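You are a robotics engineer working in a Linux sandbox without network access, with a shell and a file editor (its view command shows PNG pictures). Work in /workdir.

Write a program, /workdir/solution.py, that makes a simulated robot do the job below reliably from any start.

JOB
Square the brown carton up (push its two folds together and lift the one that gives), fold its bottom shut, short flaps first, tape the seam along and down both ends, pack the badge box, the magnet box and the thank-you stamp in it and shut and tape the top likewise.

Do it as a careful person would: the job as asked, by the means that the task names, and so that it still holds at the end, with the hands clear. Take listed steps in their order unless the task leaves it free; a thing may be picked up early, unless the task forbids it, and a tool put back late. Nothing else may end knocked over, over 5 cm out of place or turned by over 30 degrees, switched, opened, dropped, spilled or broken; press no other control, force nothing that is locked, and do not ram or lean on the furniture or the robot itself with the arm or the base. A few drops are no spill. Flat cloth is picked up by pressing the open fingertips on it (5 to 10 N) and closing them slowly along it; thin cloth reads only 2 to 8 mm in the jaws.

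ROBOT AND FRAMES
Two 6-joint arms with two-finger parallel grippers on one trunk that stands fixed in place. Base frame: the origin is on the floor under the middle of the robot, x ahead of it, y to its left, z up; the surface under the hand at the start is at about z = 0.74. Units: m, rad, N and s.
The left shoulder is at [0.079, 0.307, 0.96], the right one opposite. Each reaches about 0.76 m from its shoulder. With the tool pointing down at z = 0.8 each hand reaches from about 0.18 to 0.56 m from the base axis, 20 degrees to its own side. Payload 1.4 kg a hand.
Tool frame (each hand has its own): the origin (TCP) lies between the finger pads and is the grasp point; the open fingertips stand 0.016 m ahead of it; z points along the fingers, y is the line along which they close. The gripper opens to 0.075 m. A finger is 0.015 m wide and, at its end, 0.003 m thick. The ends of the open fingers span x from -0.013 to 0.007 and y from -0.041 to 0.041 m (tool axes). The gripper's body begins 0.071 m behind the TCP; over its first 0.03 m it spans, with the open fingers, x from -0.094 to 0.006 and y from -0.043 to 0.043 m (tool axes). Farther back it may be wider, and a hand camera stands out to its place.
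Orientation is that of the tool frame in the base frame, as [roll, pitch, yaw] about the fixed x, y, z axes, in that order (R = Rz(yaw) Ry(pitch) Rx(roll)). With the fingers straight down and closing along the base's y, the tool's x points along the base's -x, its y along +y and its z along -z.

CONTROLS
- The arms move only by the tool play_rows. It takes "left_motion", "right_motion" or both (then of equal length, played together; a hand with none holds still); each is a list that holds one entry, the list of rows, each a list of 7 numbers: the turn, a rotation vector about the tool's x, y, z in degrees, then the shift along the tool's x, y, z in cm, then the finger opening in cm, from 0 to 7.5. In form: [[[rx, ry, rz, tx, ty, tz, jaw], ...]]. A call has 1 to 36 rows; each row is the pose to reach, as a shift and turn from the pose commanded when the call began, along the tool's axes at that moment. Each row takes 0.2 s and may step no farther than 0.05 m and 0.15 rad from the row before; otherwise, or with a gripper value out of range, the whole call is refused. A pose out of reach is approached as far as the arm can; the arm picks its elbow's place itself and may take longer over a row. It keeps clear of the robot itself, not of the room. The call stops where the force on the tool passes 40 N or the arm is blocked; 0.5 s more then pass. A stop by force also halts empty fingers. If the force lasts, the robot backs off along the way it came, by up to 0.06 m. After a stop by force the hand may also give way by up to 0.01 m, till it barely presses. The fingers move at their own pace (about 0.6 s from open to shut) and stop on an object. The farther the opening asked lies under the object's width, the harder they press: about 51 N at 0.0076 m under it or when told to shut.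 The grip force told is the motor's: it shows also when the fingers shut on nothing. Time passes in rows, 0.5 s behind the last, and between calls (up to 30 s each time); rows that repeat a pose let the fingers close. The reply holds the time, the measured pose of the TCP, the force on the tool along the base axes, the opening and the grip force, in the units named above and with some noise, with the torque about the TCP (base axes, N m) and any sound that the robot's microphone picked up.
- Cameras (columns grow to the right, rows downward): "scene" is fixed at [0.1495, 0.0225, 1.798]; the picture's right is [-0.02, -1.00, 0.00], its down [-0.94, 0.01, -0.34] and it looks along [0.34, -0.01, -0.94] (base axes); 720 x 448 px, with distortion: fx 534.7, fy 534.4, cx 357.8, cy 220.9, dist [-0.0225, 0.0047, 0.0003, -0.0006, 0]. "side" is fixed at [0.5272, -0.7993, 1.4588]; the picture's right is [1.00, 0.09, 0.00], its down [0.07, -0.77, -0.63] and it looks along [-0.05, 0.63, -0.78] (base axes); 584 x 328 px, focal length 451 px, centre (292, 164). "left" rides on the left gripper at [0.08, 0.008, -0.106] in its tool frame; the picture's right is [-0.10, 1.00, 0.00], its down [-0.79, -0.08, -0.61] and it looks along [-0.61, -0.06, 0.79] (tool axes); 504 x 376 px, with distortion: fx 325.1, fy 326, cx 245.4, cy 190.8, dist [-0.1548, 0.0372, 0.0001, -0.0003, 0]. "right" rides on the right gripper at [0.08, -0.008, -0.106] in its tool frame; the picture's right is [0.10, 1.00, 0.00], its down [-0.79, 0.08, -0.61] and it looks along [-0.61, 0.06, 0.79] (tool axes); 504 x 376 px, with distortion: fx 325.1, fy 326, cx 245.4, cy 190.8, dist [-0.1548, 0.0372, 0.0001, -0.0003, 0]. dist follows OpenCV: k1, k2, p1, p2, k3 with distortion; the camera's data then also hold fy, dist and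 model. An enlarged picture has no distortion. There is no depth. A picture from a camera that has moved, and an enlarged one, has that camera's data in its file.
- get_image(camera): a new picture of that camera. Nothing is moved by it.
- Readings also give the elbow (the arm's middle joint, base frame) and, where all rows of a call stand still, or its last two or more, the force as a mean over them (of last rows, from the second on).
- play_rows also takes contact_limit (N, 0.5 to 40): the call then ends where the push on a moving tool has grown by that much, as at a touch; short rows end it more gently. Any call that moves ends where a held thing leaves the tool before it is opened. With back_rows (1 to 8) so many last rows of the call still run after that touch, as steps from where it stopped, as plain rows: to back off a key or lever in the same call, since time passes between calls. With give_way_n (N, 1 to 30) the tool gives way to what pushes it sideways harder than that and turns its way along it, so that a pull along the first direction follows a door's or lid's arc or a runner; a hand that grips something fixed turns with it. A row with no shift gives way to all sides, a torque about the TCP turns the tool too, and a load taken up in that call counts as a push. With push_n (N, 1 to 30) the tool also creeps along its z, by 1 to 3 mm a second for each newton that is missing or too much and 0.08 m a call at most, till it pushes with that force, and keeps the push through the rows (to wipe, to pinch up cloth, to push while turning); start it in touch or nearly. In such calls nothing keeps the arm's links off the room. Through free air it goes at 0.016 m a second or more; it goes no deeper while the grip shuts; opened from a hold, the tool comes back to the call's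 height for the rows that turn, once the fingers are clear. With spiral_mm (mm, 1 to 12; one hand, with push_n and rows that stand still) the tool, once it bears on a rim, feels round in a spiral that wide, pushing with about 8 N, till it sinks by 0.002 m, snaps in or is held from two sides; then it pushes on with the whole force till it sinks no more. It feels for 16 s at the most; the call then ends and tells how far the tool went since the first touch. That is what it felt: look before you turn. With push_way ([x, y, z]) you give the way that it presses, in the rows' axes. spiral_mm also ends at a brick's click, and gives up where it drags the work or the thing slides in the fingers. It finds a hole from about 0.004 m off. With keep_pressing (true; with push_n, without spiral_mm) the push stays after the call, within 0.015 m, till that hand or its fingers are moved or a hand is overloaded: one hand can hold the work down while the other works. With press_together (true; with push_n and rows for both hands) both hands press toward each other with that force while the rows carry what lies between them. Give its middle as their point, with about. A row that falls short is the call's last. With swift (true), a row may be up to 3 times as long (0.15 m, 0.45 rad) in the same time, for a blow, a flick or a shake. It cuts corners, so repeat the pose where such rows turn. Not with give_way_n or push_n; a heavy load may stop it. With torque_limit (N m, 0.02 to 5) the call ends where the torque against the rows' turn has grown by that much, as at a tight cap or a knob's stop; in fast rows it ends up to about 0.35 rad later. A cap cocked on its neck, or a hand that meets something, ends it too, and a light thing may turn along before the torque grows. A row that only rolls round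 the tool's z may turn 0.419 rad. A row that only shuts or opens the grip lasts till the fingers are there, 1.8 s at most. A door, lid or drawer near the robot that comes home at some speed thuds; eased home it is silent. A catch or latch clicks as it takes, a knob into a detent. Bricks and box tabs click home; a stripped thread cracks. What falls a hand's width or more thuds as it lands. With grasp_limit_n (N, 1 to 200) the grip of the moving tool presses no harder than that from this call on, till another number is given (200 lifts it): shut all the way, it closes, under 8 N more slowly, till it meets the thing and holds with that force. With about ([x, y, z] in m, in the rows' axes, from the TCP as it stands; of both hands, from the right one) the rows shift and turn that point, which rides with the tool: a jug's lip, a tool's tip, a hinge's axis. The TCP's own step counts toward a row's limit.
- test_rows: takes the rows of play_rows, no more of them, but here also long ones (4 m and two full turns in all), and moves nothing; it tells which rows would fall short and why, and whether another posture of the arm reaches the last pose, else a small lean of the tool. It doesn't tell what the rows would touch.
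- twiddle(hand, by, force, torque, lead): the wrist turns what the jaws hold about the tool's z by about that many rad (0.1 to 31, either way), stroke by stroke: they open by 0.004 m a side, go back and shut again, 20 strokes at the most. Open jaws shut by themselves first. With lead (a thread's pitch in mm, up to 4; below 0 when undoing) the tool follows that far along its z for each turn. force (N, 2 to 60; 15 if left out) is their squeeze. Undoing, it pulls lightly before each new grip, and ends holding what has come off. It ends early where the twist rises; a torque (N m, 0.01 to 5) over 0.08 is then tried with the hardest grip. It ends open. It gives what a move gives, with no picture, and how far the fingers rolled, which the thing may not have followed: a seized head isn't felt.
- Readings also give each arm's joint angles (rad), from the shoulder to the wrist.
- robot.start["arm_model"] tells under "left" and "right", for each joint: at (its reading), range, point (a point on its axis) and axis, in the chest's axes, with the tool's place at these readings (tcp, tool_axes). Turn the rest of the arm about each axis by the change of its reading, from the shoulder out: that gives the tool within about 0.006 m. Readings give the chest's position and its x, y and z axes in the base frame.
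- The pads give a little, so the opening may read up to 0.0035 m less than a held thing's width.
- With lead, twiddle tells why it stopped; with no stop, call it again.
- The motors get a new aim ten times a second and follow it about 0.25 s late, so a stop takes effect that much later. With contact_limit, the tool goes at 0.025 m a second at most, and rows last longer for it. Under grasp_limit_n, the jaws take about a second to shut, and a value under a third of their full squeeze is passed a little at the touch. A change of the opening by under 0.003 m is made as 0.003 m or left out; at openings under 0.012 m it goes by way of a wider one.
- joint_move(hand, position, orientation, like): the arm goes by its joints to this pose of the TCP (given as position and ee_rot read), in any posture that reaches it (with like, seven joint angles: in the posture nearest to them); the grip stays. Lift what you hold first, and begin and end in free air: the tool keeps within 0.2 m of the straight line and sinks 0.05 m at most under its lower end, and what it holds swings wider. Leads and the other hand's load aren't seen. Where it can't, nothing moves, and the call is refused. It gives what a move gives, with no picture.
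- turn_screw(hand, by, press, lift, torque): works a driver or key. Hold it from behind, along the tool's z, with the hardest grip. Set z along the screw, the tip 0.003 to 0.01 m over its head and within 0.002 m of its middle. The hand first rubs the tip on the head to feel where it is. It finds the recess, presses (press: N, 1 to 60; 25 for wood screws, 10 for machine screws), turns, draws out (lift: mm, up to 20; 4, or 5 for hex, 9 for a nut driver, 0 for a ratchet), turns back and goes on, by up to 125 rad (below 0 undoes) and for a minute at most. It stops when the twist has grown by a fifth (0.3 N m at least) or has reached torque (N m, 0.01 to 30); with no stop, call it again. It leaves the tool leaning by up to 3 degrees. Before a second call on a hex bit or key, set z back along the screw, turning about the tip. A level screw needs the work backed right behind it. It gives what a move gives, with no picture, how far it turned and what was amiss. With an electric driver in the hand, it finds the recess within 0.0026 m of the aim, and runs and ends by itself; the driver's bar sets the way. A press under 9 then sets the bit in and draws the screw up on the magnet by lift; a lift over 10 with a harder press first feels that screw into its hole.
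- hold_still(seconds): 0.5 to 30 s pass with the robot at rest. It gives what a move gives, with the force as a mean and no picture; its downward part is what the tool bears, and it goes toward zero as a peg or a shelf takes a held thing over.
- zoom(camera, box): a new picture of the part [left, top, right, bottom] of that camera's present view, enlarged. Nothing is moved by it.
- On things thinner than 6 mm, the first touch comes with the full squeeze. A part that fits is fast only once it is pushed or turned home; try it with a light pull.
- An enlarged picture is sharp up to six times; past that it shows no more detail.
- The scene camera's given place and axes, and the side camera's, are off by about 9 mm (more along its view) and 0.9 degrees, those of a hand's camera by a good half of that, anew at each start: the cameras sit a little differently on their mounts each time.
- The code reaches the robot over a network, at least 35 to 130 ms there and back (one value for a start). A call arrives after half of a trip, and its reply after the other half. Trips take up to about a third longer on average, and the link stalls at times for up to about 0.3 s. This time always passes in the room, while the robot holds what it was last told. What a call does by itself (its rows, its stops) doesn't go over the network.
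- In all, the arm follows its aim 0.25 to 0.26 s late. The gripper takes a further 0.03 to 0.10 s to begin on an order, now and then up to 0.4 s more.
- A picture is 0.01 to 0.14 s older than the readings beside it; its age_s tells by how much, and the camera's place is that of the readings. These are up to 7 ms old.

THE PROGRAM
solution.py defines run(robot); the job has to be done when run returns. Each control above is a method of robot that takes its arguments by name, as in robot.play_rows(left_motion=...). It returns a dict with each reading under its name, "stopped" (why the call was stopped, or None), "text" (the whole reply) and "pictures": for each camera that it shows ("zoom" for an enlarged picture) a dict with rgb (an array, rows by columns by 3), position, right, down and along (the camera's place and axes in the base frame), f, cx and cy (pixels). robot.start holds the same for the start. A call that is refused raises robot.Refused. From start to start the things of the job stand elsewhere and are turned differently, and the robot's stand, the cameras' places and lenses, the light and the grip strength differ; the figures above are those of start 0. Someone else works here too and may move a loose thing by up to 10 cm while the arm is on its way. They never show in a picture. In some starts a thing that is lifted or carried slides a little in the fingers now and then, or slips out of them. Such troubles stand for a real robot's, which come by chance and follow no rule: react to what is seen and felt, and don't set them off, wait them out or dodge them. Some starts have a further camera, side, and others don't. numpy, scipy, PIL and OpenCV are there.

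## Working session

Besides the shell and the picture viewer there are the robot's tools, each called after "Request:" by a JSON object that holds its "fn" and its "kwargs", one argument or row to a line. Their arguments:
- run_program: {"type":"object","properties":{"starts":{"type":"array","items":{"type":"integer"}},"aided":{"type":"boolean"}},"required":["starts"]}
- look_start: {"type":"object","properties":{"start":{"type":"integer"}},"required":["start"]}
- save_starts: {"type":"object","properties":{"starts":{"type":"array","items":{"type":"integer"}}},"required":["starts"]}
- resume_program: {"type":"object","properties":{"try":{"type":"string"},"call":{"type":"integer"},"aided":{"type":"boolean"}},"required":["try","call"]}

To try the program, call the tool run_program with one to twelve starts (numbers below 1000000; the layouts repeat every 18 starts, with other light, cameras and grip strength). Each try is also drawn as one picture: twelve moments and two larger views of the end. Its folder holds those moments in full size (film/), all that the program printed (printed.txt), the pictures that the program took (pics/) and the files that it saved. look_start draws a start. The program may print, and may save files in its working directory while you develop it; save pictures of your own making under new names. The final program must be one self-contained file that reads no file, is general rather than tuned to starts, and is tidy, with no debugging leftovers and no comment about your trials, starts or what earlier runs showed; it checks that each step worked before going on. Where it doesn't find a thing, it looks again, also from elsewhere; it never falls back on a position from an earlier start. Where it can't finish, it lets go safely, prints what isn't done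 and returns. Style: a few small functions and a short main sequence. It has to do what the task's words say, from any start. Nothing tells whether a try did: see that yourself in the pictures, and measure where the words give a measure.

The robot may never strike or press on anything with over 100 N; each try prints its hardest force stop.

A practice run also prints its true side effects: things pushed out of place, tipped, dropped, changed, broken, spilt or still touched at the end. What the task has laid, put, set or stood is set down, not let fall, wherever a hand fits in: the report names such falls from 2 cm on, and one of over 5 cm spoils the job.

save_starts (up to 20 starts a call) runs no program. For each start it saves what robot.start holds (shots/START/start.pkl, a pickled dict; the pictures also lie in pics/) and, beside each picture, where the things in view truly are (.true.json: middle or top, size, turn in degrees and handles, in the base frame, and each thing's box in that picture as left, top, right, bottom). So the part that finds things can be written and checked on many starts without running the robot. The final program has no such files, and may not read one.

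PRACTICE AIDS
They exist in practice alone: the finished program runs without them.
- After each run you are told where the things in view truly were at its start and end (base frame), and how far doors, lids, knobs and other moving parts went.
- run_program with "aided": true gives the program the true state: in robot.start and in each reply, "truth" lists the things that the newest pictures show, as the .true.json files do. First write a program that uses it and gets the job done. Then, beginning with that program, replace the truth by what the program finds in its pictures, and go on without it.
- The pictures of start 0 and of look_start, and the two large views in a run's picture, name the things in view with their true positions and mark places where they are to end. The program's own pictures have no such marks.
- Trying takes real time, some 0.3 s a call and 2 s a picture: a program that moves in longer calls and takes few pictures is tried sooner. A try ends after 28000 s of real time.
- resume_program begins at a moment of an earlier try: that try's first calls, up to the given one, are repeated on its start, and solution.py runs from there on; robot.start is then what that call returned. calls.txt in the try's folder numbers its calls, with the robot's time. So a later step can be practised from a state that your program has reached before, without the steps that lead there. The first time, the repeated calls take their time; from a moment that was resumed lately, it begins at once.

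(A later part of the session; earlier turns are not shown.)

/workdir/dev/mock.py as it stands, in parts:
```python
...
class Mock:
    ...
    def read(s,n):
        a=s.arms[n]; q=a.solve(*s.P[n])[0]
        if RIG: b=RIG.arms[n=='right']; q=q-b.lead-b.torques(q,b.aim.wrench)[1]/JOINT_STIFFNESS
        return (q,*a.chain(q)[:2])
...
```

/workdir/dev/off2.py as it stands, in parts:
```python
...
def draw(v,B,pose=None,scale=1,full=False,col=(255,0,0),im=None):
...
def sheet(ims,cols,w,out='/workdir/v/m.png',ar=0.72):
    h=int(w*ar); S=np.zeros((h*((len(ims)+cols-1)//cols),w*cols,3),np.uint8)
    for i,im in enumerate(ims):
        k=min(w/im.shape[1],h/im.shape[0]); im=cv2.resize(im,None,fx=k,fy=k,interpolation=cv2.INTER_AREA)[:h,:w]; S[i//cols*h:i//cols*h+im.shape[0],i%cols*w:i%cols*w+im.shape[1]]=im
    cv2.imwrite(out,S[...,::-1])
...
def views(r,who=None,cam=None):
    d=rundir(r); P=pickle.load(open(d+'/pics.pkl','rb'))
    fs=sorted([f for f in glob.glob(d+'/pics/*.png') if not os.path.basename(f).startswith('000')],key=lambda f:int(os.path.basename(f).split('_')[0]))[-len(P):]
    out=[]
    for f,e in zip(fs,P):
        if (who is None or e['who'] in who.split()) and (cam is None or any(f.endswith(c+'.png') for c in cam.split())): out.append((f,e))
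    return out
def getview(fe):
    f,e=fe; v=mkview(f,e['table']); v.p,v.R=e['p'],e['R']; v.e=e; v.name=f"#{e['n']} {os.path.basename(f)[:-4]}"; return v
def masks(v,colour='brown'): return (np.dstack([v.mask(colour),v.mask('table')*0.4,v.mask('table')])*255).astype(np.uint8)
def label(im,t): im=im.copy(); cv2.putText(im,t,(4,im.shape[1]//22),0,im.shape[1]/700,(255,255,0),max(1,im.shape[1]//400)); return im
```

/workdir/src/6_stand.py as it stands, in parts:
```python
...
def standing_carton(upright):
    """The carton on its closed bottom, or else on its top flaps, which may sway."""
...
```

```bash
cd /workdir && cat dev/wrap.py mk.py fin.py st.sh l.sh tl.sh; cat dev/sub.py
```

```text
import pickle,inspect,traceback,sys
np.set_printoptions(precision=3,suppress=True,linewidth=220)
_LOG=open('log.txt','w'); D=dict(n=0,T={},gauge=np.zeros(3),gp=np.zeros(3),pics=[],notes=[],t=0); RIG=None
def log(*a): print(*a,file=_LOG,flush=True)
def mm(v): return '['+' '.join(str(int(round(1000*x))) for x in v)+']'
def ii(v): return '['+' '.join(str(int(round(x))) for x in v)+']'
def mine(p): return D['gp']+[*D['gauge'][:2],0]+turn(D['gauge'][2]*Z)@(np.array(p)-D['gp'])
def true_flat(T):
    P=[];Q=[]
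    for k,q in(('c',(-0.075,0)),('c back wall',(0.075,0)),('c back top flap',(0.075,0.0888)),('c back bottom flap',(0.075,-0.0888)),('c front top flap',(-0.075,0.0888)),('c front bottom flap',(-0.075,-0.0888))):
        if k in T: P.append(T[k]['centre'][:2]); Q.append((q[1],-q[0]))
    P=np.array(P);Q=np.array(Q); zp=(P-P.mean(0))@[1,1j]; zq=(Q-Q.mean(0))@[1,1j]; yaw=np.angle((zp*zq.conj()).sum())
    return np.array((*(P.mean(0)-turn(yaw*Z)[:2,:2]@Q.mean(0)),yaw))
def true_box(T=None):
    T=T or D['T']; H2=np.array(T['c right wall']['pivot']); H4=np.array(T['c left wall']['pivot']); a=-unit(T['c left wall']['axis']); u=unit(next(T[k]['axis'] for k in('c front top flap','c back top flap','c front bottom flap','c back bottom flap','zz') if k in T or k=='zz')); G=turn(D['gauge'][2]*Z)
    return mine((H2+H4)/2),G@a,G@u
def box_line():
    T=D['T']
    try:
        C,a,u=true_box(); f=lambda e:'/'.join(str(int(round(T[f'c {w} {e} flap']['now']))) if f'c {w} {e} flap' in T else '?' for w in('left','right','front','back'))
        return f"C{mm(C)} el{np.degrees(np.arcsin(a[2])):.0f} az{wrap(np.arctan2(u[1],u[0]),np.pi)/DEG:.0f} W{T['c left wall']['now']:.0f} B{f('bottom')} T{f('top')}"
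    except KeyError: return ''
class Proxy:
    def __init__(s,robot): s.r=robot; s.Refused=robot.Refused; s.start=robot.start; s.see(robot.start)
    def see(s,r):
        D['fresh']={t['name'].replace('brown carton','c').strip():t for t in r.get('truth',[])}; D['T'].update(D['fresh']); D['t']=r.get('time',D['t'])
    def __getattr__(s,name):
        def call(**k):
            r=getattr(s.r,name)(**k); D['n']+=1; s.see(r); D['r']=r
            who=[f.function for f in inspect.stack(0)[1:9] if f.function not in('send','move','go','travel','grip','shift','swing','settle','look','overview','attempt','f','run','<lambda>','<module>')]; D['who']=who[0] if who else ''
            if name in('get_image','zoom'): log(f"#{D['n']} pic {k['camera']} {D['who']}")
            else: D['pending']=name
            return r
        return call
_take=Rig.take_in
def take_in(s,r):
    _take(s,r)
    if D.pop('pending',None) and s.left.aim:
        t=f"#{D['n']} {D['t']:.0f}s {D['who']}"
        for a in s.arms:
            if norm(a.aim.p-a.home.p)>0.01:
                p,R=a.pose(); t+=f" |{a.name[0]}{mm(a.point())} e{mm(p-a.aim.p)}{norm(turn_of(R.T@a.aim.R))/DEG:.0f}d F{ii(r[a.name+'_ft_force'])} g{a.gap*1000:.0f}"
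        log(t,box_line(),*[f'{k}:{v}' for k,v in r.items() if k=='heard' or k=='stopped' and v or 'reach' in k or 'leant' in k])
Rig.take_in=take_in
def _wrap_view(fn):
    def f(s,*a,**k):
        v=fn(s,*a,**k); D['pics'].append(dict(n=D['n'],p=v.p,R=v.R,table=v.table,T=dict(D['T']),fresh=list(D['fresh']),who=D['who'],arms=[x.pose() for x in s.arms],gauge=(D['gauge'],D['gp']))); return v
    return f
Rig.look=_wrap_view(Rig.look); Rig.overview=_wrap_view(Rig.overview)
def gun_true(gun):
    from scipy.optimize import least_squares
    G=D['T']['teal tape gun']; c=np.array(G['centre']); Gz=turn(D['gauge'][2]*Z); R0=Gz.T@gun.arm.pose()[1]@gun.R
    def res(w):
        R=turn(w)@R0; return np.r_[(R@[-0.0935,-0.017,0]-np.array(G['handles'][0])+c)/0.0005,wrap(np.arctan2(R[1,0],R[0,0])/DEG-G['yaw'],180)/0.3,(np.arccos(R[2,2])/DEG-G['tilt'])/0.3,w/0.3]
    return mine(c),Gz@turn(least_squares(res,np.zeros(3)).x)@R0
def true_rim():
    C,a,u=true_box(); u=unit(u*[1,1,0]); u=u*np.sign(u[0]); return C+a*np.sign(a[2])*LONG_WALL/2,np.array([u,cross(Z,u),Z])
def note(kind,*a,**k):
    T=D['T']
    try:
        if not T: log('  '+kind,*[x for x in a if not isinstance(x,Fit)])
        elif kind=='cal':
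            F=a[0]; log('  cal seen %.2f matched %.2f'%(F.seen,F.matched),'z',np.round(F.x[9:]/np.r_[ARM_DOUBT,ARM_DOUBT],1).tolist().__repr__().replace(', ',' '))
            tf=true_flat(T); D['gauge']=F.x[:3]-tf; D['gp']=np.r_[tf[:2],0]; log('  gauge',np.round(D['gauge']*[1000,1000,1/DEG],1))
        elif kind=='item' and a[1] is not None: t=T[a[0].replace('tape','teal tape')]; log('  item',a[0],mm(a[1][:2]),'err',mm(a[1][:2]-mine(t['centre'])[:2]),round(wrap((a[1][2]-D['gauge'][2])/DEG-t['yaw'],180)))
        elif kind=='flat': tf=true_flat(T); log('  flat',np.round(a[0]*[1000,1000,1/DEG],1),'err',mm(a[0][:2]-mine([*tf[:2],0])[:2]),round(wrap(a[0][2]-D['gauge'][2]-tf[2])/DEG,1))
        elif kind=='lying': log('  lying',np.round(a[0]*[1000,1000,1/DEG,1/DEG],1),round(a[1],2),a[2],'true',box_line())
        elif kind=='gun':
            gun,box=a[:2]; c,R=gun_true(gun); p,Rt=gun.arm.pose(); Rg=Rt@gun.R; C,A=true_rim(); P=c+R@ROLLER
            log('  gun',*a[2:],'in hand',mm(Rg.T@(c+R@GUN_GRIP[0]-p-Rt@gun.p-Rg@GUN_GRIP[0])),np.round(turn_of(Rg.T@R)/DEG,1),'roller true',mm(A@(P-C)),'read',mm(np.array([box.u,box.v,Z])@(gun.roller()-box.c)),'al',round(np.arcsin(-R[2,0])/DEG),*(['dq',np.round((gun.arm.read-gun.arm.motors(gun.arm.aim)[0])/DEG,1),'q',ii(gun.arm.read/DEG),'F',ii(D['r']['right_ft_force'])] if globals().get('DQ') else []))
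        elif kind=='box': log('  box',mm(a[0][:2]),ii(a[0][2:]/DEG),round(a[1],2),round(a[2],2),'true',box_line())
        else: log('  '+kind,*a)
    except KeyError: log('  '+kind,*a)
def run(robot):
    global RIG
    P=Proxy(robot); first=0
    if 'RESUME' in globals():
        d,state,name=pickle.loads(RESUME); D.update(d); D['pics']=[]; rig=Rig.__new__(Rig); rig.robot=P; rig.left,rig.right=rig.arms=Arm('left',1),Arm('right',-1)
        for a,st in zip(rig.arms,state.pop('arms')): a.__dict__.update(st); a.aim=Aim(*a.aim)
        v=View.__new__(View); v.__dict__.update(state.pop('scene')); v.warm=np.zeros(v.warm); rig.scene=v; rig.upright=False; rig.packed=[]; rig.short_flaps=95 if name.startswith(('fold_long_flaps','tape')) else 0; rig.__dict__.update(state); first=STEPS.index(name) if name in STEPS else 0
    else: rig=Rig(P)
    RIG=rig; snaps={}
    def snap(name):
        st={k:v for k,v in rig.__dict__.items() if k not in('robot','left','right','arms','scene','heard')}; st['heard']=[]
        st['arms']=[{**{k:v for k,v in a.__dict__.items() if k!='home'},'aim':tuple(a.aim)} for a in rig.arms]
        st['scene']={**{k:getattr(rig.scene,k) for k in('K','p','R','given','table','arm')},'warm':rig.scene.warm.shape}
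        snaps[name]=(D['n'],pickle.dumps(({k:D[k] for k in('n','T','gauge','gp','t')},st,name))); pickle.dump(snaps,open('snaps.pkl','wb')); pickle.dump(D['pics'],open('pics.pkl','wb'))
    try:
        for name in STEPS[first:]:
            snap(name); log(f"== {name} #{D['n']} {D['t']:.0f}s",box_line())
            if not attempt(rig,globals()[name.rstrip('0123456789')],globals().get('TRIES',4)): log('== FAILED',name); break
        else: snap('end'); log(f"== end #{D['n']} {D['t']:.0f}s",box_line())
    except Exception: log('== CRASH',traceback.format_exc())
    pickle.dump(D['pics'],open('pics.pkl','wb'))
#!/usr/bin/env python3
# mk.py [-r RUN[_startN] STEP] [-s "steps"] [-t tries] [extra files]
import sys,glob,pickle,os,argparse
a=argparse.ArgumentParser(); a.add_argument('-r',nargs=2); a.add_argument('-s'); a.add_argument('-u'); a.add_argument('-t',type=int); a.add_argument('files',nargs='*'); a=a.parse_args()
src=''.join(open(f).read() for f in sorted(glob.glob('src/*.py'))+['dev/wrap.py']+a.files)
if a.s: src+='\nSTEPS=%r\n'%a.s.split()
if a.u: src+='\nSTEPS=STEPS[:STEPS.index(%r)+1]\n'%a.u
if a.t: src+='\nTRIES=%d\n'%a.t
if a.r:
    r,*st=a.r[0].split(':'); d=glob.glob('runs/%03d_start%s'%(int(r),st[0] if st else '*'))[0]; n,b=pickle.load(open(d+'/snaps.pkl','rb'))[a.r[1]]; src+='\nRESUME=%r\n'%b; print(os.path.basename(d),'call',n)
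compile(src,'s','exec'); open('solution.py','w').write(src)
#!/usr/bin/env python3
import glob,re
src=''.join(open(f).read().strip('\n')+'\n\n\n' for f in sorted(glob.glob('src/*.py')))
src='\n'.join(l for l in src.split('\n') if not l.rstrip().endswith('#dev'))
src=re.sub(r'\n{4,}','\n\n\n',src).rstrip('\n')+'\n'
compile(src,'s','exec'); assert 'note(' not in src
open('solution.py','w').write(src); print(src.count('\n'),'lines')
# status of the runs of the last batch: st.sh [first run number]
for d in runs/*; do n=$(basename $d | cut -d_ -f1); if [ $((10#$n)) -ge ${1} ] && [ -f $d/log.txt ]; then echo "$(basename $d): $(grep -E "TROUBLE|FAILED|CRASH|== end|bare|Error" $d/log.txt | sed 's/  TROUBLE/T/; s/ el.* az/ az/' | cut -c1-150 | tr '\n' ';')"; fi; done
n=$(ls runs | cut -d_ -f1 | sort -n | tail -1)
for d in runs/${n}_*; do if [ $d/log.txt -nt solution.py ]; then echo $d; grep -v "${2:-^zzz}" $d/log.txt | tail -${1:-80} | cut -c1-210; else echo "old $d"; fi; done
# tape log: tl.sh RUN START [step]
d=runs/$(printf %03d $1)_start$2; sed -n "/== ${3:-tape}/,\$p" $d/log.txt | awk '/ roll \|/{h=""; if(match($0,/heard.*/)) h=substr($0,RSTART+6); if(match($0,/stopped.*/)) h=h substr($0,RSTART); match($0,/C\[.*T[-0-9\/?]*/); c=substr($0,RSTART,RLENGTH); sub(/ el.* az/," ",c); sub(/ W.*/,"",c); if(c==lc) c=""; else lc=c; n=$1; next} /^  gun/{sub(/in hand.*roller true/,"T"); sub(/read /,"R"); sub(/  gun /,""); sub(/\[[^]]*\] T/,"T"); print n,$0,c,h; next} /pic |rest|put_back|let_go|withdraw|back_off|reach_for|__init|lay_tape/{next} {print}' | sed 's/ el-*[0-9]*//; s/ W[0-9]* B/ B/; s/ T[-0-9\/?]*$//' | cut -c1-170
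def sub(f,a,b):
    import glob
    f=glob.glob('/workdir/src/%s*.py'%f)[0] if len(str(f))<3 else f
    s=open(f).read(); assert s.count(a)==1,(f,a,s.count(a)); open(f,'w').write(s.replace(a,b))
def cutsub(f,a,b,new):
    import glob
    f=glob.glob('/workdir/src/%s*.py'%f)[0] if len(str(f))<3 else f
    s=open(f).read(); assert s.count(a)==1,(f,a,s.count(a)); i=s.index(a); j=s.index(b,i+1) if b else len(s); open(f,'w').write(s[:i]+new+s[j:])
```

```bash
cd /workdir && sed -n '/== turn_over/,$p' runs/094_start7/log.txt | cut -c1-260 | head -30; cat dev/off2.py; echo; sed -n '/== tape/,$p' runs/094_start17/log.txt | cut -c1-220 | head -50; grep -n -B8 -A3 "TROUBLE clear" runs/094_start17/log.txt | cut -c1-220
```

```text
== turn_over #289 448s C[357 -38 866] el-90 az18 W87 B95/93/90/90 T0/0/1/1
#290 pic scene find_stance
  stance [(4.34, array([ 0.355, -0.038,  0.291,  1.514]), 0.64, 0.66), (3.02, array([ 0.37 , -0.027,  0.3  ,  1.494]), 0.38, 0.75)]
  TROUBLE turn_over the carton does not stand as it should
#291 449s let_go C[357 -38 866] el-90 az18 W87 B95/93/90/90 T0/0/1/1
#292 451s let_go C[357 -38 866] el-90 az18 W87 B95/93/90/90 T0/0/1/1
#293 452s withdraw C[357 -38 866] el-90 az18 W87 B95/93/90/90 T0/0/1/1
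#294 453s withdraw |l[280 379 1082] e[3 1 -3]1d F[0 -1 -3] g75 |r[279 -380 1084] e[2 0 -2]1d F[-2 2 -3] g60 C[357 -38 866] el-90 az18 W87 B95/93/90/90 T0/0/1/1
#295 455s withdraw |l[280 379 1082] e[2 1 -2]1d F[-1 -2 -3] g75 |r[278 -380 1084] e[1 0 -2]1d F[-1 1 -3] g60 C[357 -38 866] el-90 az18 W87 B95/93/90/90 T0/0/1/1
#296 456s back_off |r[278 -380 1084] e[1 0 -2]1d F[-1 2 -2] g60 C[357 -38 866] el-90 az18 W87 B95/93/90/90 T0/0/1/1
#297 456s back_off C[357 -38 866] el-90 az18 W87 B95/93/90/90 T0/0/1/1
#298 pic scene find_stance
  stance [(4.32, array([ 0.355, -0.039,  0.29 ,  1.515]), 0.63, 0.65), (3.02, array([ 0.37 , -0.027,  0.3  ,  1.494]), 0.38, 0.75)]
  TROUBLE turn_over the carton does not stand as it should
#299 458s let_go C[357 -38 866] el-90 az18 W87 B95/93/90/90 T0/0/1/1
#300 459s let_go C[357 -38 866] el-90 az18 W87 B95/93/90/90 T0/0/1/1
#301 460s withdraw C[357 -38 866] el-90 az18 W87 B95/93/90/90 T0/0/1/1
#302 462s withdraw |l[278 381 1080] e[2 1 -3]1d F[-2 -2 -3] g75 |r[278 -381 1080] e[1 0 -3]1d F[-2 2 -2] g70 C[357 -38 866] el-90 az18 W87 B95/93/90/90 T0/0/1/1
#303 463s withdraw |l[277 381 1080] e[1 1 -3]1d F[-1 -1 -3] g75 |r[278 -381 1080] e[1 0 -3]1d F[-1 2 -2] g70 C[357 -38 866] el-90 az18 W87 B95/93/90/90 T0/0/1/1
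#304 464s back_off |r[278 -381 1080] e[1 0 -3]1d F[-2 2 -2] g70 C[357 -38 866] el-90 az18 W87 B95/93/90/90 T0/0/1/1
#305 465s back_off C[357 -38 866] el-90 az18 W87 B95/93/90/90 T0/0/1/1
#306 pic scene find_stance
  stance [(4.32, array([ 0.355, -0.039,  0.29 ,  1.515]), 0.63, 0.64), (3.02, array([ 0.37 , -0.027,  0.3  ,  1.494]), 0.38, 0.75)]
  TROUBLE turn_over the carton does not stand as it should
#307 466s let_go C[357 -38 866] el-90 az18 W87 B95/93/90/90 T0/0/1/1
#308 468s let_go C[357 -38 866] el-90 az18 W87 B95/93/90/90 T0/0/1/1
#309 469s withdraw C[357 -38 866] el-90 az18 W87 B95/93/90/90 T0/0/1/1
#310 470s withdraw |l[279 381 1080] e[2 1 -3]1d F[-1 -2 -2] g75 |r[278 -381 1080] e[1 0 -3]0d F[0 2 -3] g75 C[357 -38 866] el-90 az18 W87 B95/93/90/90 T0/0/1/1
#311 472s withdraw |l[279 381 1080] e[1 1 -3]1d F[-1 0 -2] g75 |r[278 -380 1079] e[1 0 -3]1d F[-2 1 -2] g75 C[357 -38 866] el-90 az18 W87 B95/93/90/90 T0/0/1/1
#312 473s back_off |r[278 -380 1080] e[1 0 -3]1d F[-1 1 -2] g75 C[357 -38 866] el-90 az18 W87 B95/93/90/90 T0/0/1/1
import glob,os,json,pickle,sys,time
if os.path.exists('/workdir/v/m.png'): os.remove('/workdir/v/m.png')
for f in sorted(glob.glob('/workdir/src/[0-8]_*.py')): exec(compile(open(f).read(),f,'exec'))
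np.set_printoptions(precision=3,suppress=True,linewidth=200)
def loadpic(f):
    c=json.load(open(f[:-4]+'.json')); c['rgb']=np.ascontiguousarray(cv2.imread(f)[...,::-1]); return c
def mkview(f,table=None):
    c=loadpic(f); v=View(c,table); v.rgb=cv2.undistort(c['rgb'],v.K,np.array(c['dist'],float)) if c.get('dist') else c['rgb']; return v
def draw(v,B,pose=None,scale=1,full=False,col=(255,0,0),im=None):
    im=cv2.resize(v.rgb,None,fx=scale,fy=scale) if im is None else im
    if B is None: return im
    if full:
        for b in v.project(B,pose):
            for i,j in EDGES: cv2.line(im,*[tuple(np.clip(np.round((b[k]+0.5)*scale-0.5),-9999,9999).astype(int).tolist()) for k in(i,j)],col,1)
    else:
        for q in outline(v,B,pose,0.005)[1]: cv2.circle(im,tuple(np.round((q+0.5)*scale-0.5).astype(int).tolist()),1,col,-1)
    return im
def sheet(ims,cols,w,out='/workdir/v/m.png',ar=0.72):
    h=int(w*ar); S=np.zeros((h*((len(ims)+cols-1)//cols),w*cols,3),np.uint8)
    for i,im in enumerate(ims):
        k=min(w/im.shape[1],h/im.shape[0]); im=cv2.resize(im,None,fx=k,fy=k,interpolation=cv2.INTER_AREA)[:h,:w]; S[i//cols*h:i//cols*h+im.shape[0],i%cols*w:i%cols*w+im.shape[1]]=im
    cv2.imwrite(out,S[...,::-1])
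def true_flat(T):
    P=[];Q=[]
    for k,q in(('c',(-0.075,0)),('c back wall',(0.075,0)),('c left wall',(-0.11,0)),('c back top flap',(0.075,0.0888)),('c back bottom flap',(0.075,-0.0888)),('c front top flap',(-0.075,0.0888)),('c front bottom flap',(-0.075,-0.0888)),('c left top flap',(-0.11,0.085)),('c left bottom flap',(-0.11,-0.085))):
        if k in T: P.append(T[k]['centre'][:2]); Q.append((q[1],-q[0]))
    P=np.array(P);Q=np.array(Q); zp=(P-P.mean(0))@[1,1j]; zq=(Q-Q.mean(0))@[1,1j]; yaw=np.angle((zp*zq.conj()).sum())
    return np.array((*(P.mean(0)-turn(yaw*Z)[:2,:2]@Q.mean(0)),yaw))
LAY=pickle.load(open('/workdir/dev/lay.pkl','rb'))
def rundir(r):
    r,*st=str(r).split(':'); return glob.glob('/workdir/runs/%03d_start%s'%(int(r),st[0] if st else '*'))[0]
def views(r,who=None,cam=None):
    d=rundir(r); P=pickle.load(open(d+'/pics.pkl','rb'))
    fs=sorted([f for f in glob.glob(d+'/pics/*.png') if not os.path.basename(f).startswith('000')],key=lambda f:int(os.path.basename(f).split('_')[0]))[-len(P):]
    out=[]
    for f,e in zip(fs,P):
        if (who is None or e['who'] in who.split()) and (cam is None or any(f.endswith(c+'.png') for c in cam.split())): out.append((f,e))
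    return out
def getview(fe):
    f,e=fe; v=mkview(f,e['table']); v.p,v.R=e['p'],e['R']; v.e=e; v.name=f"#{e['n']} {os.path.basename(f)[:-4]}"; return v
def masks(v,colour='brown'): return (np.dstack([v.mask(colour),v.mask('table')*0.4,v.mask('table')])*255).astype(np.uint8)
def label(im,t): im=im.copy(); cv2.putText(im,t,(4,im.shape[1]//22),0,im.shape[1]/700,(255,255,0),max(1,im.shape[1]//400)); return im

== tape #212 329s C[359 -37 866] el-90 az18 W87 B99/96/46/46 T0/0/2/0
#213 pic scene find_box
  box [360 -38] [18 88 1 95 92 45 47] 0.87 0.97 true C[359 -37 866] el-90 az18 W87 B99/96/46/46 T0/0/2/0
#214 pic scene views_around
#215 334s views_around |r[314 -206 1014] e[-1 0 -2]1d F[0 -1 0] g75 C[359 -37 866] el-90 az18 W87 B99/96/46/46 T0/0/2/0
#216 pic scene views_around
#217 338s reach_for |r[318 -548 834] e[-4 3 -4]1d F[1 0 2] g75 C[359 -37 866] el-90 az18 W87 B99/96/46/46 T0/0/2/0
#218 pic right reach_for
  item tape gun [414 -547] err [-4 2] 0
#219 340s reach_for |r[367 -555 753] e[-4 3 -3]1d F[0 -1 1] g75 C[359 -37 866] el-90 az18 W87 B99/96/46/46 T0/0/2/0
#220 342s __init__ |r[367 -555 752] e[-4 3 -3]1d F[-2 0 4] g22 C[359 -37 866] el-90 az18 W87 B99/96/46/46 T0/0/2/0
#221 344s __init__ |r[376 -563 906] e[4 -4 0]1d F[0 0 -6] g22 C[359 -37 866] el-90 az18 W87 B99/96/46/46 T0/0/2/0
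#222 346s rest C[359 -37 866] el-90 az18 W87 B99/96/46/46 T0/0/2/0
#223 pic scene find_box
  box [361 -38] [18 88 1 95 93 45 47] 0.86 0.97 true C[359 -37 866] el-90 az18 W87 B99/96/46/46 T0/0/2/0
#224 350s hold_flaps |l[319 -51 1004] e[-3 -1 -3]2d F[-2 2 -1] g74 C[359 -37 866] el-90 az18 W87 B99/96/46/46 T0/0/2/0
#225 352s hold_flaps |l[320 -52 963] e[-2 -1 -3]1d F[1 -3 2] g74 C[359 -37 866] el-90 az18 W87 B99/96/46/46 T0/0/2/0
#226 357s hold_flaps |l[317 -46 918] e[-5 4 -5]2d F[1 -2 19] g74 C[358 -36 866] el-90 az18 W87 B99/96/90/90 T0/0/3/0
#227 pic scene follow_box
  box [360 -37] [18 88 3 95 95 90 90] 0.87 0.99 true C[358 -36 866] el-90 az18 W87 B99/96/90/90 T0/0/3/0
#228 361s measure |l[317 -46 918] e[-5 4 -5]2d F[0 -2 19] g74 |r[311 -261 959] e[-1 2 0]1d F[0 1 -3] g22 C[358 -36 866] el-90 az18 W87 B99/96/90/90 T0/0/3/0
#229 pic scene measure
  held [31.   0.9  8.3  0.2 -1.2  0.1] 0.5 0.88
#230 364s lay_tape |l[317 -46 918] e[-5 4 -5]2d F[0 0 19] g74 |r[371 -103 1194] e[-6 2 3]1d F[2 -1 -1] g22 C[358 -36 866] el-90 az18 W87 B99/96/90/90 T0/0/3/0
#231 366s far_wall |l[317 -46 918] e[-5 4 -5]2d F[0 0 20] g74 |r[369 -4 1161] e[-1 0 0]1d F[1 -1 -3] g22 C[358 -36 866] el-90 az18 W87 B99/96/90/90 T0/0/3/0
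#232 368s roll |l[317 -46 918] e[-5 4 -5]2d F[1 0 19] g74 |r[372 -5 1120] e[2 -1 -13]4d F[3 0 -3] g22 C[358 -36 866] el-90 az18 W87 B99/96/90/90 T0/0/3/0
  gun 90 13 2 [0.8 0.3 0. ] in hand [-27 -2 -2] [-0.6  1.2  0.8] roller true [68 0 20] read [77 -5 -4] al 65
#233 369s roll |l[317 -46 918] e[-5 4 -5]2d F[0 -1 19] g74 |r[374 -4 1121] e[3 0 -12]3d F[3 0 -3] g22 C[358 -36 866] el-90 az18 W87 B99/96/90/90 T0/0/3/0
  gun 90 13 2 [1.1 0.6 0. ] in hand [-26 -2 -2] [-0.7  1.2  0.8] roller true [75 0 22] read [84 -5 -2] al 63
#234 372s far_wall |l[317 -46 918] e[-5 5 -5]2d F[0 -1 18] g74 |r[488 33 1060] e[-2 3 2]1d F[-5 -2 -6] g22 C[358 -36 866] el-90 az18 W87 B99/96/90/90 T0/0/3/0
#235 373s roll |l[317 -46 918] e[-5 5 -5]2d F[1 0 20] g74 |r[481 31 1057] e[1 4 -2]2d F[5 1 -3] g22 C[358 -36 866] el-90 az18 W87 B99/96/90/90 T0/0/3/0
  gun 136 -60 0.0 [ 0.1 -0.1  0.1] in hand [-27 -6 -4] [-1.5  1.6  0.7] roller true [137 13 -51] read [144 7 -61] al 78
#236 374s roll |l[317 -46 918] e[-5 5 -5]2d F[0 0 19] g74 |r[480 31 1057] e[1 4 -2]2d F[3 1 -4] g22 C[358 -36 866] el-90 az18 W87 B99/96/90/90 T0/0/3/0
  gun 136 -60 0.0 [-0.4 -0.5  0.2] in hand [-27 -6 -4] [-1.5  1.6  0.6] roller true [137 13 -51] read [144 6 -62] al 78
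#237 375s roll |l[317 -46 918] e[-5 5 -5]2d F[0 -1 20] g74 |r[478 30 1056] e[-1 3 -3]1d F[-1 0 -6] g22 C[358 -36 866] el-90 az18 W87 B99/96/90/90 T0/0/3/0
  gun 136 -60 0.0 [-0.5 -0.9  0.3] in hand [-28 -5 -5] [-0.7  1.5  0.3] roller true [130 14 -51] read [137 6 -63] al 79
#238 376s roll |l[317 -46 918] e[-5 5 -5]2d F[1 -1 19] g74 |r[479 29 1056] e[0 2 -3]1d F[0 0 -5] g22 C[358 -36 866] el-90 az18 W87 B99/96/90/90 T0/0/3/0
  gun 136 -60 0.0 [-0.6 -1.1  0.5] in hand [-28 -6 -5] [0.5 1.4 0.5] roller true [130 12 -51] read [137 4 -63] al 79
#239 378s roll |l[317 -46 918] e[-5 5 -5]2d F[-1 -1 19] g74 |r[480 28 1055] e[1 1 -3]0d F[2 1 -4] g22 C[358 -36 866] el-90 az18 W87 B99/96/90/90 T0/0/3/0
  gun 136 -60 0.0 [-0.7 -1.2  0.7] in hand [-27 -5 -5] [0.8 1.4 0.8] roller true [133 10 -52] read [138 2 -63] al 79
#240 379s roll |l[319 -44 917] e[-4 6 -5]2d F[0 -1 19] g74 |r[473 25 1058] e[4 1 0]1d F[8 2 -3] g22 C[358 -36 866] el-90 az18 W87 B99/96/90/90 T0/0/3/0
  gun 126 -60 2 [-0.  -1.3  0.7] in hand [-27 -5 -4] [0.9 1.5 1. ] roller true [128 9 -49] read [133 1 -60] al 78
#241 380s roll |l[322 -41 917] e[0 9 -5]2d F[0 -2 18] g74 |r[471 26 1058] e[1 2 -1]1d F[10 3 -3] g22 C[358 -36 866] el-90 az18 W87 B99/96/90/90 T0/0/3/0 heard:rip
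  gun 126 -60 5 [ 0.  -1.4  0.7] in hand [-26 -3 -2] [1.  1.3 0.2] roller true [125 8 -50] read [131 3 -61] al 79
#242 382s roll |l[323 -41 917] e[0 9 -5]2d F[0 0 18] g74 |r[468 26 1070] e[1 3 0]1d F[6 2 -6] g22 C[358 -36 866] el-90 az18 W87 B99/96/90/90 T0/0/3/0
  gun 126 -48 5 [-0.  -1.6  1.5] in hand [-26 -3 -1] [1.4 1.4 0.8] roller true [127 8 -38] read [131 3 -48] al 77
#243 383s roll |l[323 -41 917] e[0 9 -5]2d F[0 0 18] g74 |r[459 22 1080] e[4 1 -1]1d F[9 2 -3] g22 C[358 -36 866] el-90 az18 W87 B99/96/90/90 T0/0/3/0 heard:rip
  gun 126 -36 5 [ 0.  -1.6  1.5] in hand [-27 -3 -1] [0.  1.4 0.3] roller true [126 3 -26] read [132 -1 -37] al 75
#244 384s roll |l[323 -41 917] e[0 9 -5]2d F[-1 -1 19] g74 |r[446 17 1091] e[6 0 0]1d F[9 2 -3] g22 C[358 -36 866] el-90 az18 W87 B99/96/90/90 T0/0/3/0 heard:rip
  gun 126 -24 5 [-0.  -1.3  1.5] in hand [-27 -3 -1] [0.3 1.4 0.2] roller true [126 1 -14] read [134 -4 -24] al 71
68-#64 pic scene clear_table
69-#65 54s reach_for |l[301 127 844] e[-5 0 -3]1d F[0 0 1] g75 
70-#66 pic left reach_for
71-  item thank-you stamp [319 108] err [0 0] 0
72-#67 56s reach_for |l[316 111 745] e[-3 2 -2]0d F[1 1 1] g75 
73-#68 60s take |l[316 110 745] e[-3 2 -2]0d F[2 0 5] g40 
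74-#69 63s set_aside |l[285 290 793] e[5 -36 -1]4d F[2 -1 -1] g25  stopped:stopped in row 9 (left hand): the held thing left the tool; the commanded pose is now the measured one
75-#70 64s set_aside |l[284 289 792] e[0 0 0]0d F[0 0 0] g13 
76:  TROUBLE clear_table stopped in row 9 (left hand): the held thing left the tool; the commanded pose is now the measured one
77-#71 65s let_go |l[284 289 792] e[0 0 0]0d F[-1 1 0] g23 
78-#72 66s let_go |l[284 289 792] e[0 0 0]0d F[0 0 0] g23 
79-#73 68s withdraw |l[285 288 792] e[0 -1 0]0d F[0 1 0] g23 
--
91-#84 85s set_aside |l[276 326 747] e[-4 1 -2]1d F[0 0 1] g40 
92-#85 86s let_go |l[276 326 747] e[-4 1 -2]1d F[0 0 1] g75 
93-#86 88s set_aside |l[286 327 828] e[6 2 -1]2d F[0 -1 -1] g75 
94-#87 90s reach_for |l[193 43 852] e[-1 0 0]0d F[-1 2 -1] g75 
95-#88 pic left reach_for
96-  item badge box [194 38] err [-3 -1] 0
97-#89 92s reach_for |l[190 43 780] e[-2 4 31]1d F[0 0 1] g75  left hand out of reach, approached as far as the arm can:row 5 (row 5: the arm would meet the robot's body; short by 0.005 m and 0.0 rad)
98-#90 93s reach_for |l[192 43 780] e[1 0 0]0d F[1 0 0] g75 
99:  TROUBLE clear_table left hand out of reach, approached as far as the arm can
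100-#91 94s let_go |l[192 43 780] e[2 0 0]0d F[1 0 0] g75 
101-#92 95s let_go |l[192 43 780] e[1 0 0]0d F[1 1 0] g75 
102-#93 96s withdraw |l[193 44 780] e[1 1 0]0d F[1 0 0] g75 
```

```bash
cd /workdir && cat > /tmp/a.py <<'E'
exec(open('/workdir/dev/off2.py').read())
v=getview(views('94:7','find_stance')[0])
sh=standing_carton(True)
x=np.array([0.355,-0.038,0.291,1.514])
ims=[draw(v,sh(*x),scale=2),masks(v)]
sheet(ims,2,600,ar=1)
E
python3 /tmp/a.py; sed -n '/== tape/,$p' runs/094_start17/log.txt | grep -n -E "TROUBLE|stopped|item|held|== " | cut -c1-230; sed -n 103,125p runs/094_start17/log.txt | cut -c1-200
```

```text
1:== tape #212 329s C[359 -37 866] el-90 az18 W87 B99/96/46/46 T0/0/2/0
9:  item tape gun [414 -547] err [-4 2] 0
23:  held [31.   0.9  8.3  0.2 -1.2  0.1] 0.5 0.88
127:  TROUBLE tape the roller does not follow the carton
144:  item tape gun [392 -551] err [-2 2] 1
147:  item tape gun [392 -552] err [-2 2] 1
159:#311 485s measure |l[325 -52 930] e[1 1 7]1d F[1 0 2] g74 |r[303 -320 993] e[-12 -50 42]57d F[0 0 1] g0 C[361 -38 866] el-90 az18 W87 B99/96/90/90 T0/0/1/0 stopped:stopped in row 6 (right hand): the held thing left the tool; t
161:  TROUBLE tape stopped in row 6 (right hand): the held thing left the tool; the commanded pose is now the measured one
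173:  item tape gun None
185:  TROUBLE tape the tape gun is nowhere to be seen
205:  TROUBLE tape the tape gun is nowhere to be seen
213:== FAILED tape
#94 98s withdraw |l[197 42 819] e[2 0 -1]0d F[1 0 -2] g75 |r[277 -380 1081] e[1 0 -1]1d F[-1 1 -3] g75 
#95 100s withdraw |l[207 27 975] e[12 -13 -9]3d F[-2 1 -1] g75 |r[277 -380 1081] e[1 0 -1]1d F[-1 0 -3] g75 
#96 101s back_off |r[277 -379 1082] e[1 0 0]1d F[0 1 -2] g75 
#97 102s back_off 
#98 pic scene clear_table
#99 106s reach_for |l[192 43 851] e[-2 0 -1]0d F[-1 0 1] g75 
#100 pic left reach_for
  item badge box [196 38] err [-2 -1] -1
#101 109s reach_for |l[192 41 748] e[-1 2 -1]0d F[1 1 1] g75 
#102 112s take |l[192 42 747] e[-2 2 -3]1d F[0 1 5] g49 
#103 115s set_aside |l[402 326 794] e[4 1 -2]1d F[-3 0 0] g49 
#104 117s set_aside |l[396 326 750] e[-1 1 -1]0d F[0 0 1] g49 
#105 118s let_go |l[395 326 749] e[-3 1 -2]0d F[0 0 1] g75 
#106 120s set_aside |l[401 327 828] e[3 2 -3]1d F[-1 0 -1] g75 
#107 123s reach_for |l[316 28 848] e[-4 0 -6]0d F[2 -3 0] g75 
#108 pic left reach_for
  item magnet box [318 4] err [0 -2] -1
#109 125s reach_for |l[317 6 753] e[-1 3 -1]1d F[0 1 0] g75 
#110 129s take |l[316 7 751] e[-2 3 -3]0d F[2 0 4] g44 
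#111 133s set_aside |l[505 329 800] e[5 4 -1]1d F[-4 1 -1] g44 
#112 134s set_aside |l[499 328 754] e[-1 3 -2]1d F[0 1 1] g44 
#113 136s let_go |l[499 328 754] e[-1 3 -2]1d F[0 1 1] g75 
#114 137s set_aside |l[503 329 832] e[3 4 -4]1d F[1 1 -1] g75 
```

View /workdir/v/m.png

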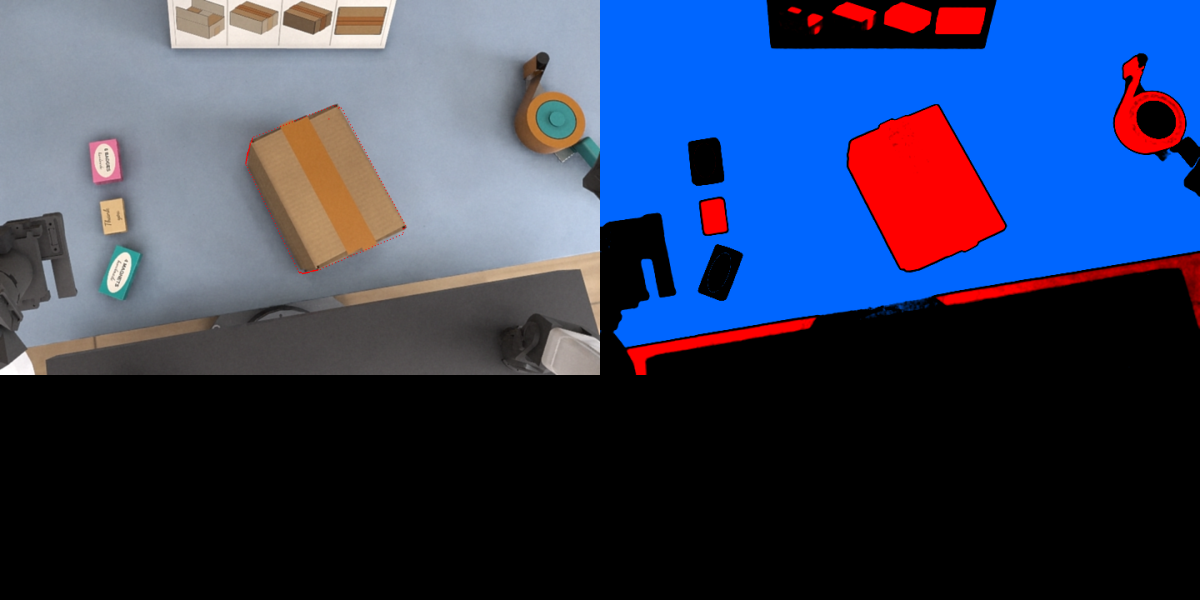

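```bash
cd /workdir && ls runs/094_start17 | head -20; cat runs/094_start17/printed.txt | tail -12; sed -n '/== tape/,$p' runs/094_start17/log.txt | sed -n '120,185p' | cut -c1-200 | sed 's/ C\[.*T[0-9\/]*//'; cat > /tmp/a.py <<'E'
exec(open('/workdir/dev/off2.py').read())
V=[getview(fe) for fe in views('94:17') if fe[1]['n']>305]
print([v.name for v in V])
ims=[label(v.rgb,v.name) for v in V[:9]]
sheet(ims,3,500)
print(V[-1].e['T']['teal tape gun'])
E
python3 /tmp/a.py
```

```text
calls.txt
film
film.png
log.txt
pics
pics.pkl
printed.txt
snaps.pkl
solution.py
clear_table: stopped in row 9 (left hand): the held thing left the tool; the commanded pose is now the measured one
clear_table: left hand out of reach, approached as far as the arm can
tape: the roller does not follow the carton
tape: stopped in row 6 (right hand): the held thing left the tool; the commanded pose is now the measured one
tape: the tape gun is nowhere to be seen
tape: the tape gun is nowhere to be seen
  gun -98 13 6 [3.  1.3 0. ] in hand [-27 -3 -7] [-0.5  0.9  0.6] roller true [-141 -1 -14] read [-127 -12 -16] al 58
#282 436s roll |l[394 -26 912] e[-5 0 12]0d F[-3 0 28] g74 |r[159 -89 1080] e[-1 -4 -18]4d F[-2 1 -4] g22-1/3
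  gun -98 13 6 [3.1 1.6 0. ] in hand [-27 -3 -7] [0.7 1.  0.9] roller true [-126 -2 -8] read [-112 -14 -10] al 54
#283 437s roll |l[394 -26 912] e[-5 0 12]0d F[-2 -2 28] g74 |r[159 -89 1080] e[-1 -4 -18]4d F[-2 0 -5] g22-1/3
  gun -98 13 6 [3.1 1.6 0. ] in hand [-27 -3 -7] [0.7 1.  0.9] roller true [-126 -2 -8] read [-112 -14 -10] al 54
#284 438s roll |l[394 -26 912] e[-5 0 12]0d F[-2 -1 28] g74 |r[159 -89 1080] e[-1 -4 -18]4d F[0 1 -5] g22-1/3
  gun -98 13 6 [3.1 1.6 0. ] in hand [-27 -3 -7] [0.7 1.  0.9] roller true [-126 -2 -8] read [-112 -14 -10] al 54
  TROUBLE tape the roller does not follow the carton
#285 439s let_go |l[394 -26 912] e[-5 0 12]0d F[-2 0 29] g74 |r[159 -89 1080] e[-1 -4 -18]4d F[0 0 -4] g22-1/3
#286 441s withdraw |l[395 -26 919] e[1 0 7]1d F[-2 0 2] g74 |r[157 -90 1080] e[-2 -1 -1]1d F[0 1 -3] g22
#287 443s withdraw |l[386 -19 946] e[0 3 -3]1d F[0 0 -1] g74 |r[162 -106 1109] e[3 0 -1]1d F[-1 2 -6] g22
#288 444s withdraw |l[387 -20 984] e[1 2 0]0d F[-3 3 -2] g74 |r[162 -106 1109] e[3 0 -1]1d F[0 1 -5] g22
#289 446s back_off |r[162 -106 1109] e[3 0 -1]1d F[0 1 -5] g22
#290 451s put_back |r[338 -552 897] e[-2 2 -1]1d F[-2 1 -5] g22 heard:snap
#291 453s put_back |r[340 -555 777] e[-1 -1 -2]0d F[-1 0 -3] g22
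#292 455s put_back |r[342 -558 754] e[1 -4 4]1d F[0 0 -1] g22
#293 456s put_back |r[342 -559 753] e[2 -5 5]1d F[-1 0 7] g22
#294 457s let_go |r[338 -555 745] e[-2 0 -3]0d F[0 0 2] g50
#295 458s put_back |r[345 -563 831] e[5 -8 3]2d F[0 0 -2] g50
#296 460s back_off
#297 pic scene find_box
  box [363 -41] [18 88 -1 95 95 90 90] 0.91 0.95 true
#298 463s reach_for |r[310 -544 830] e[-4 5 -8]2d F[1 1 2] g75
#299 pic right reach_for
  item tape gun [392 -551] err [-2 2] 1
#300 464s reach_for |r[293 -554 837] e[0 0 -1]0d F[2 -1 -1] g75
#301 pic right reach_for
  item tape gun [392 -552] err [-2 2] 1
#302 466s reach_for |r[345 -560 753] e[-4 3 -3]1d F[0 -1 1] g75
#303 468s __init__ |r[345 -560 752] e[-3 2 -3]1d F[-1 0 4] g22
#304 470s __init__ |r[351 -567 906] e[2 -5 0]1d F[1 0 -5] g22
#305 472s rest
#306 pic scene find_box
  box [363 -41] [18 88 0 95 95 90 90] 0.92 0.96 true
#307 476s hold_flaps |l[321 -53 1005] e[-3 0 -1]2d F[-1 3 -2] g74
#308 478s hold_flaps |l[321 -52 962] e[-3 1 -5]1d F[3 -4 0] g74
#309 483s hold_flaps |l[320 -48 918] e[-4 5 -4]1d F[0 1 18] g74
#310 pic scene follow_box
  box [362 -39] [18 88 1 95 95 90 90] 0.82 0.96 true
#311 485s measure |l[325 -52 930] e[1 1 7]1d F[1 0 2] g74 |r[303 -320 993] e[-12 -50 42]57d F[0 0 1] g0 stopped:stopped in row 6 (right hand): the h
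#312 486s measure |l[326 -53 931] e[1 0 8]1d F[0 0 3] g74 |r[305 -315 997] e[2 5 4]2d F[0 -1 -1] g0
  TROUBLE tape stopped in row 6 (right hand): the held thing left the tool; the commanded pose is now the measured one
#313 487s let_go |l[326 -53 931] e[1 0 8]1d F[-1 1 2] g74 |r[306 -314 998] e[3 6 4]3d F[0 0 0] g0
#314 488s let_go |l[326 -53 931] e[1 0 8]1d F[0 0 2] g74 |r[307 -313 999] e[4 7 5]3d F[-1 -1 0] g10
#315 490s withdraw |l[354 -80 1076] e[27 -25 138]29d F[0 -1 -1] g74 |r[307 -312 999] e[0 0 0]0d F[0 -1 -1] g10
#316 492s withdraw |l[331 -64 1120] e[15 -20 150]32d F[2 -1 0] g74 |r[302 -323 1033] e[0 -1 -3]0d F[-1 2 -2] g10
#317 493s withdraw |l[324 -53 1119] e[8 -10 129]30d F[1 0 -2] g74 |r[301 -323 1033] e[0 -1 -3]1d F[-2 2 -1] g10
#318 495s back_off |r[302 -323 1033] e[0 -1 -3]1d F[-2 2 -2] g10
#319 496s back_off
#320 pic scene find_box
  box [362 -40] [18 88 0 95 95 90 90] 0.91 0.97 true
#321 499s reach_for |r[288 -549 834] e[-3 6 -4]2d F[0 0 1] g75
#322 pic right reach_for
  item tape gun None
#323 501s rest
#324 pic scene views_around
#325 505s views_around |r[315 -206 1013] e[-1 0 -3]1d F[1 0 0] g75
#326 pic scene views_around
#327 pic right views_around
#328 507s views_around |r[326 -497 1015] e[-1 2 -2]0d F[3 1 1] g75
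#329 pic scene views_around
#330 pic right views_around
#331 512s views_around |r[306 7 1023] e[1 -1 -2]0d F[0 -4 -2] g75
#332 pic scene views_around
#333 pic right views_around
  TROUBLE tape the tape gun is nowhere to be seen
['#306 344_zoom', '#310 348_zoom', '#320 359_zoom', '#322 361_right', '#324 363_scene', '#326 365_scene', '#327 366_right', '#329 368_scene', '#330 369_right', '#332 371_scene', '#333 372_right', '#341 380_zoom', '#342 381_scene', '#344 383_scene', '#345 384_right', '#347 386_scene', '#348 387_right', '#350 389_scene', '#351 390_right']
{'name': 'teal tape gun', 'centre': [0.247, -0.371, 0.789], 'size': [0.307, 0.125, 0.058], 'yaw': 39.0, 'tilt': 90, 'foot_top_z': [0.676, 0.903], 'handles': [[0.175, -0.43, 0.772]]}
```

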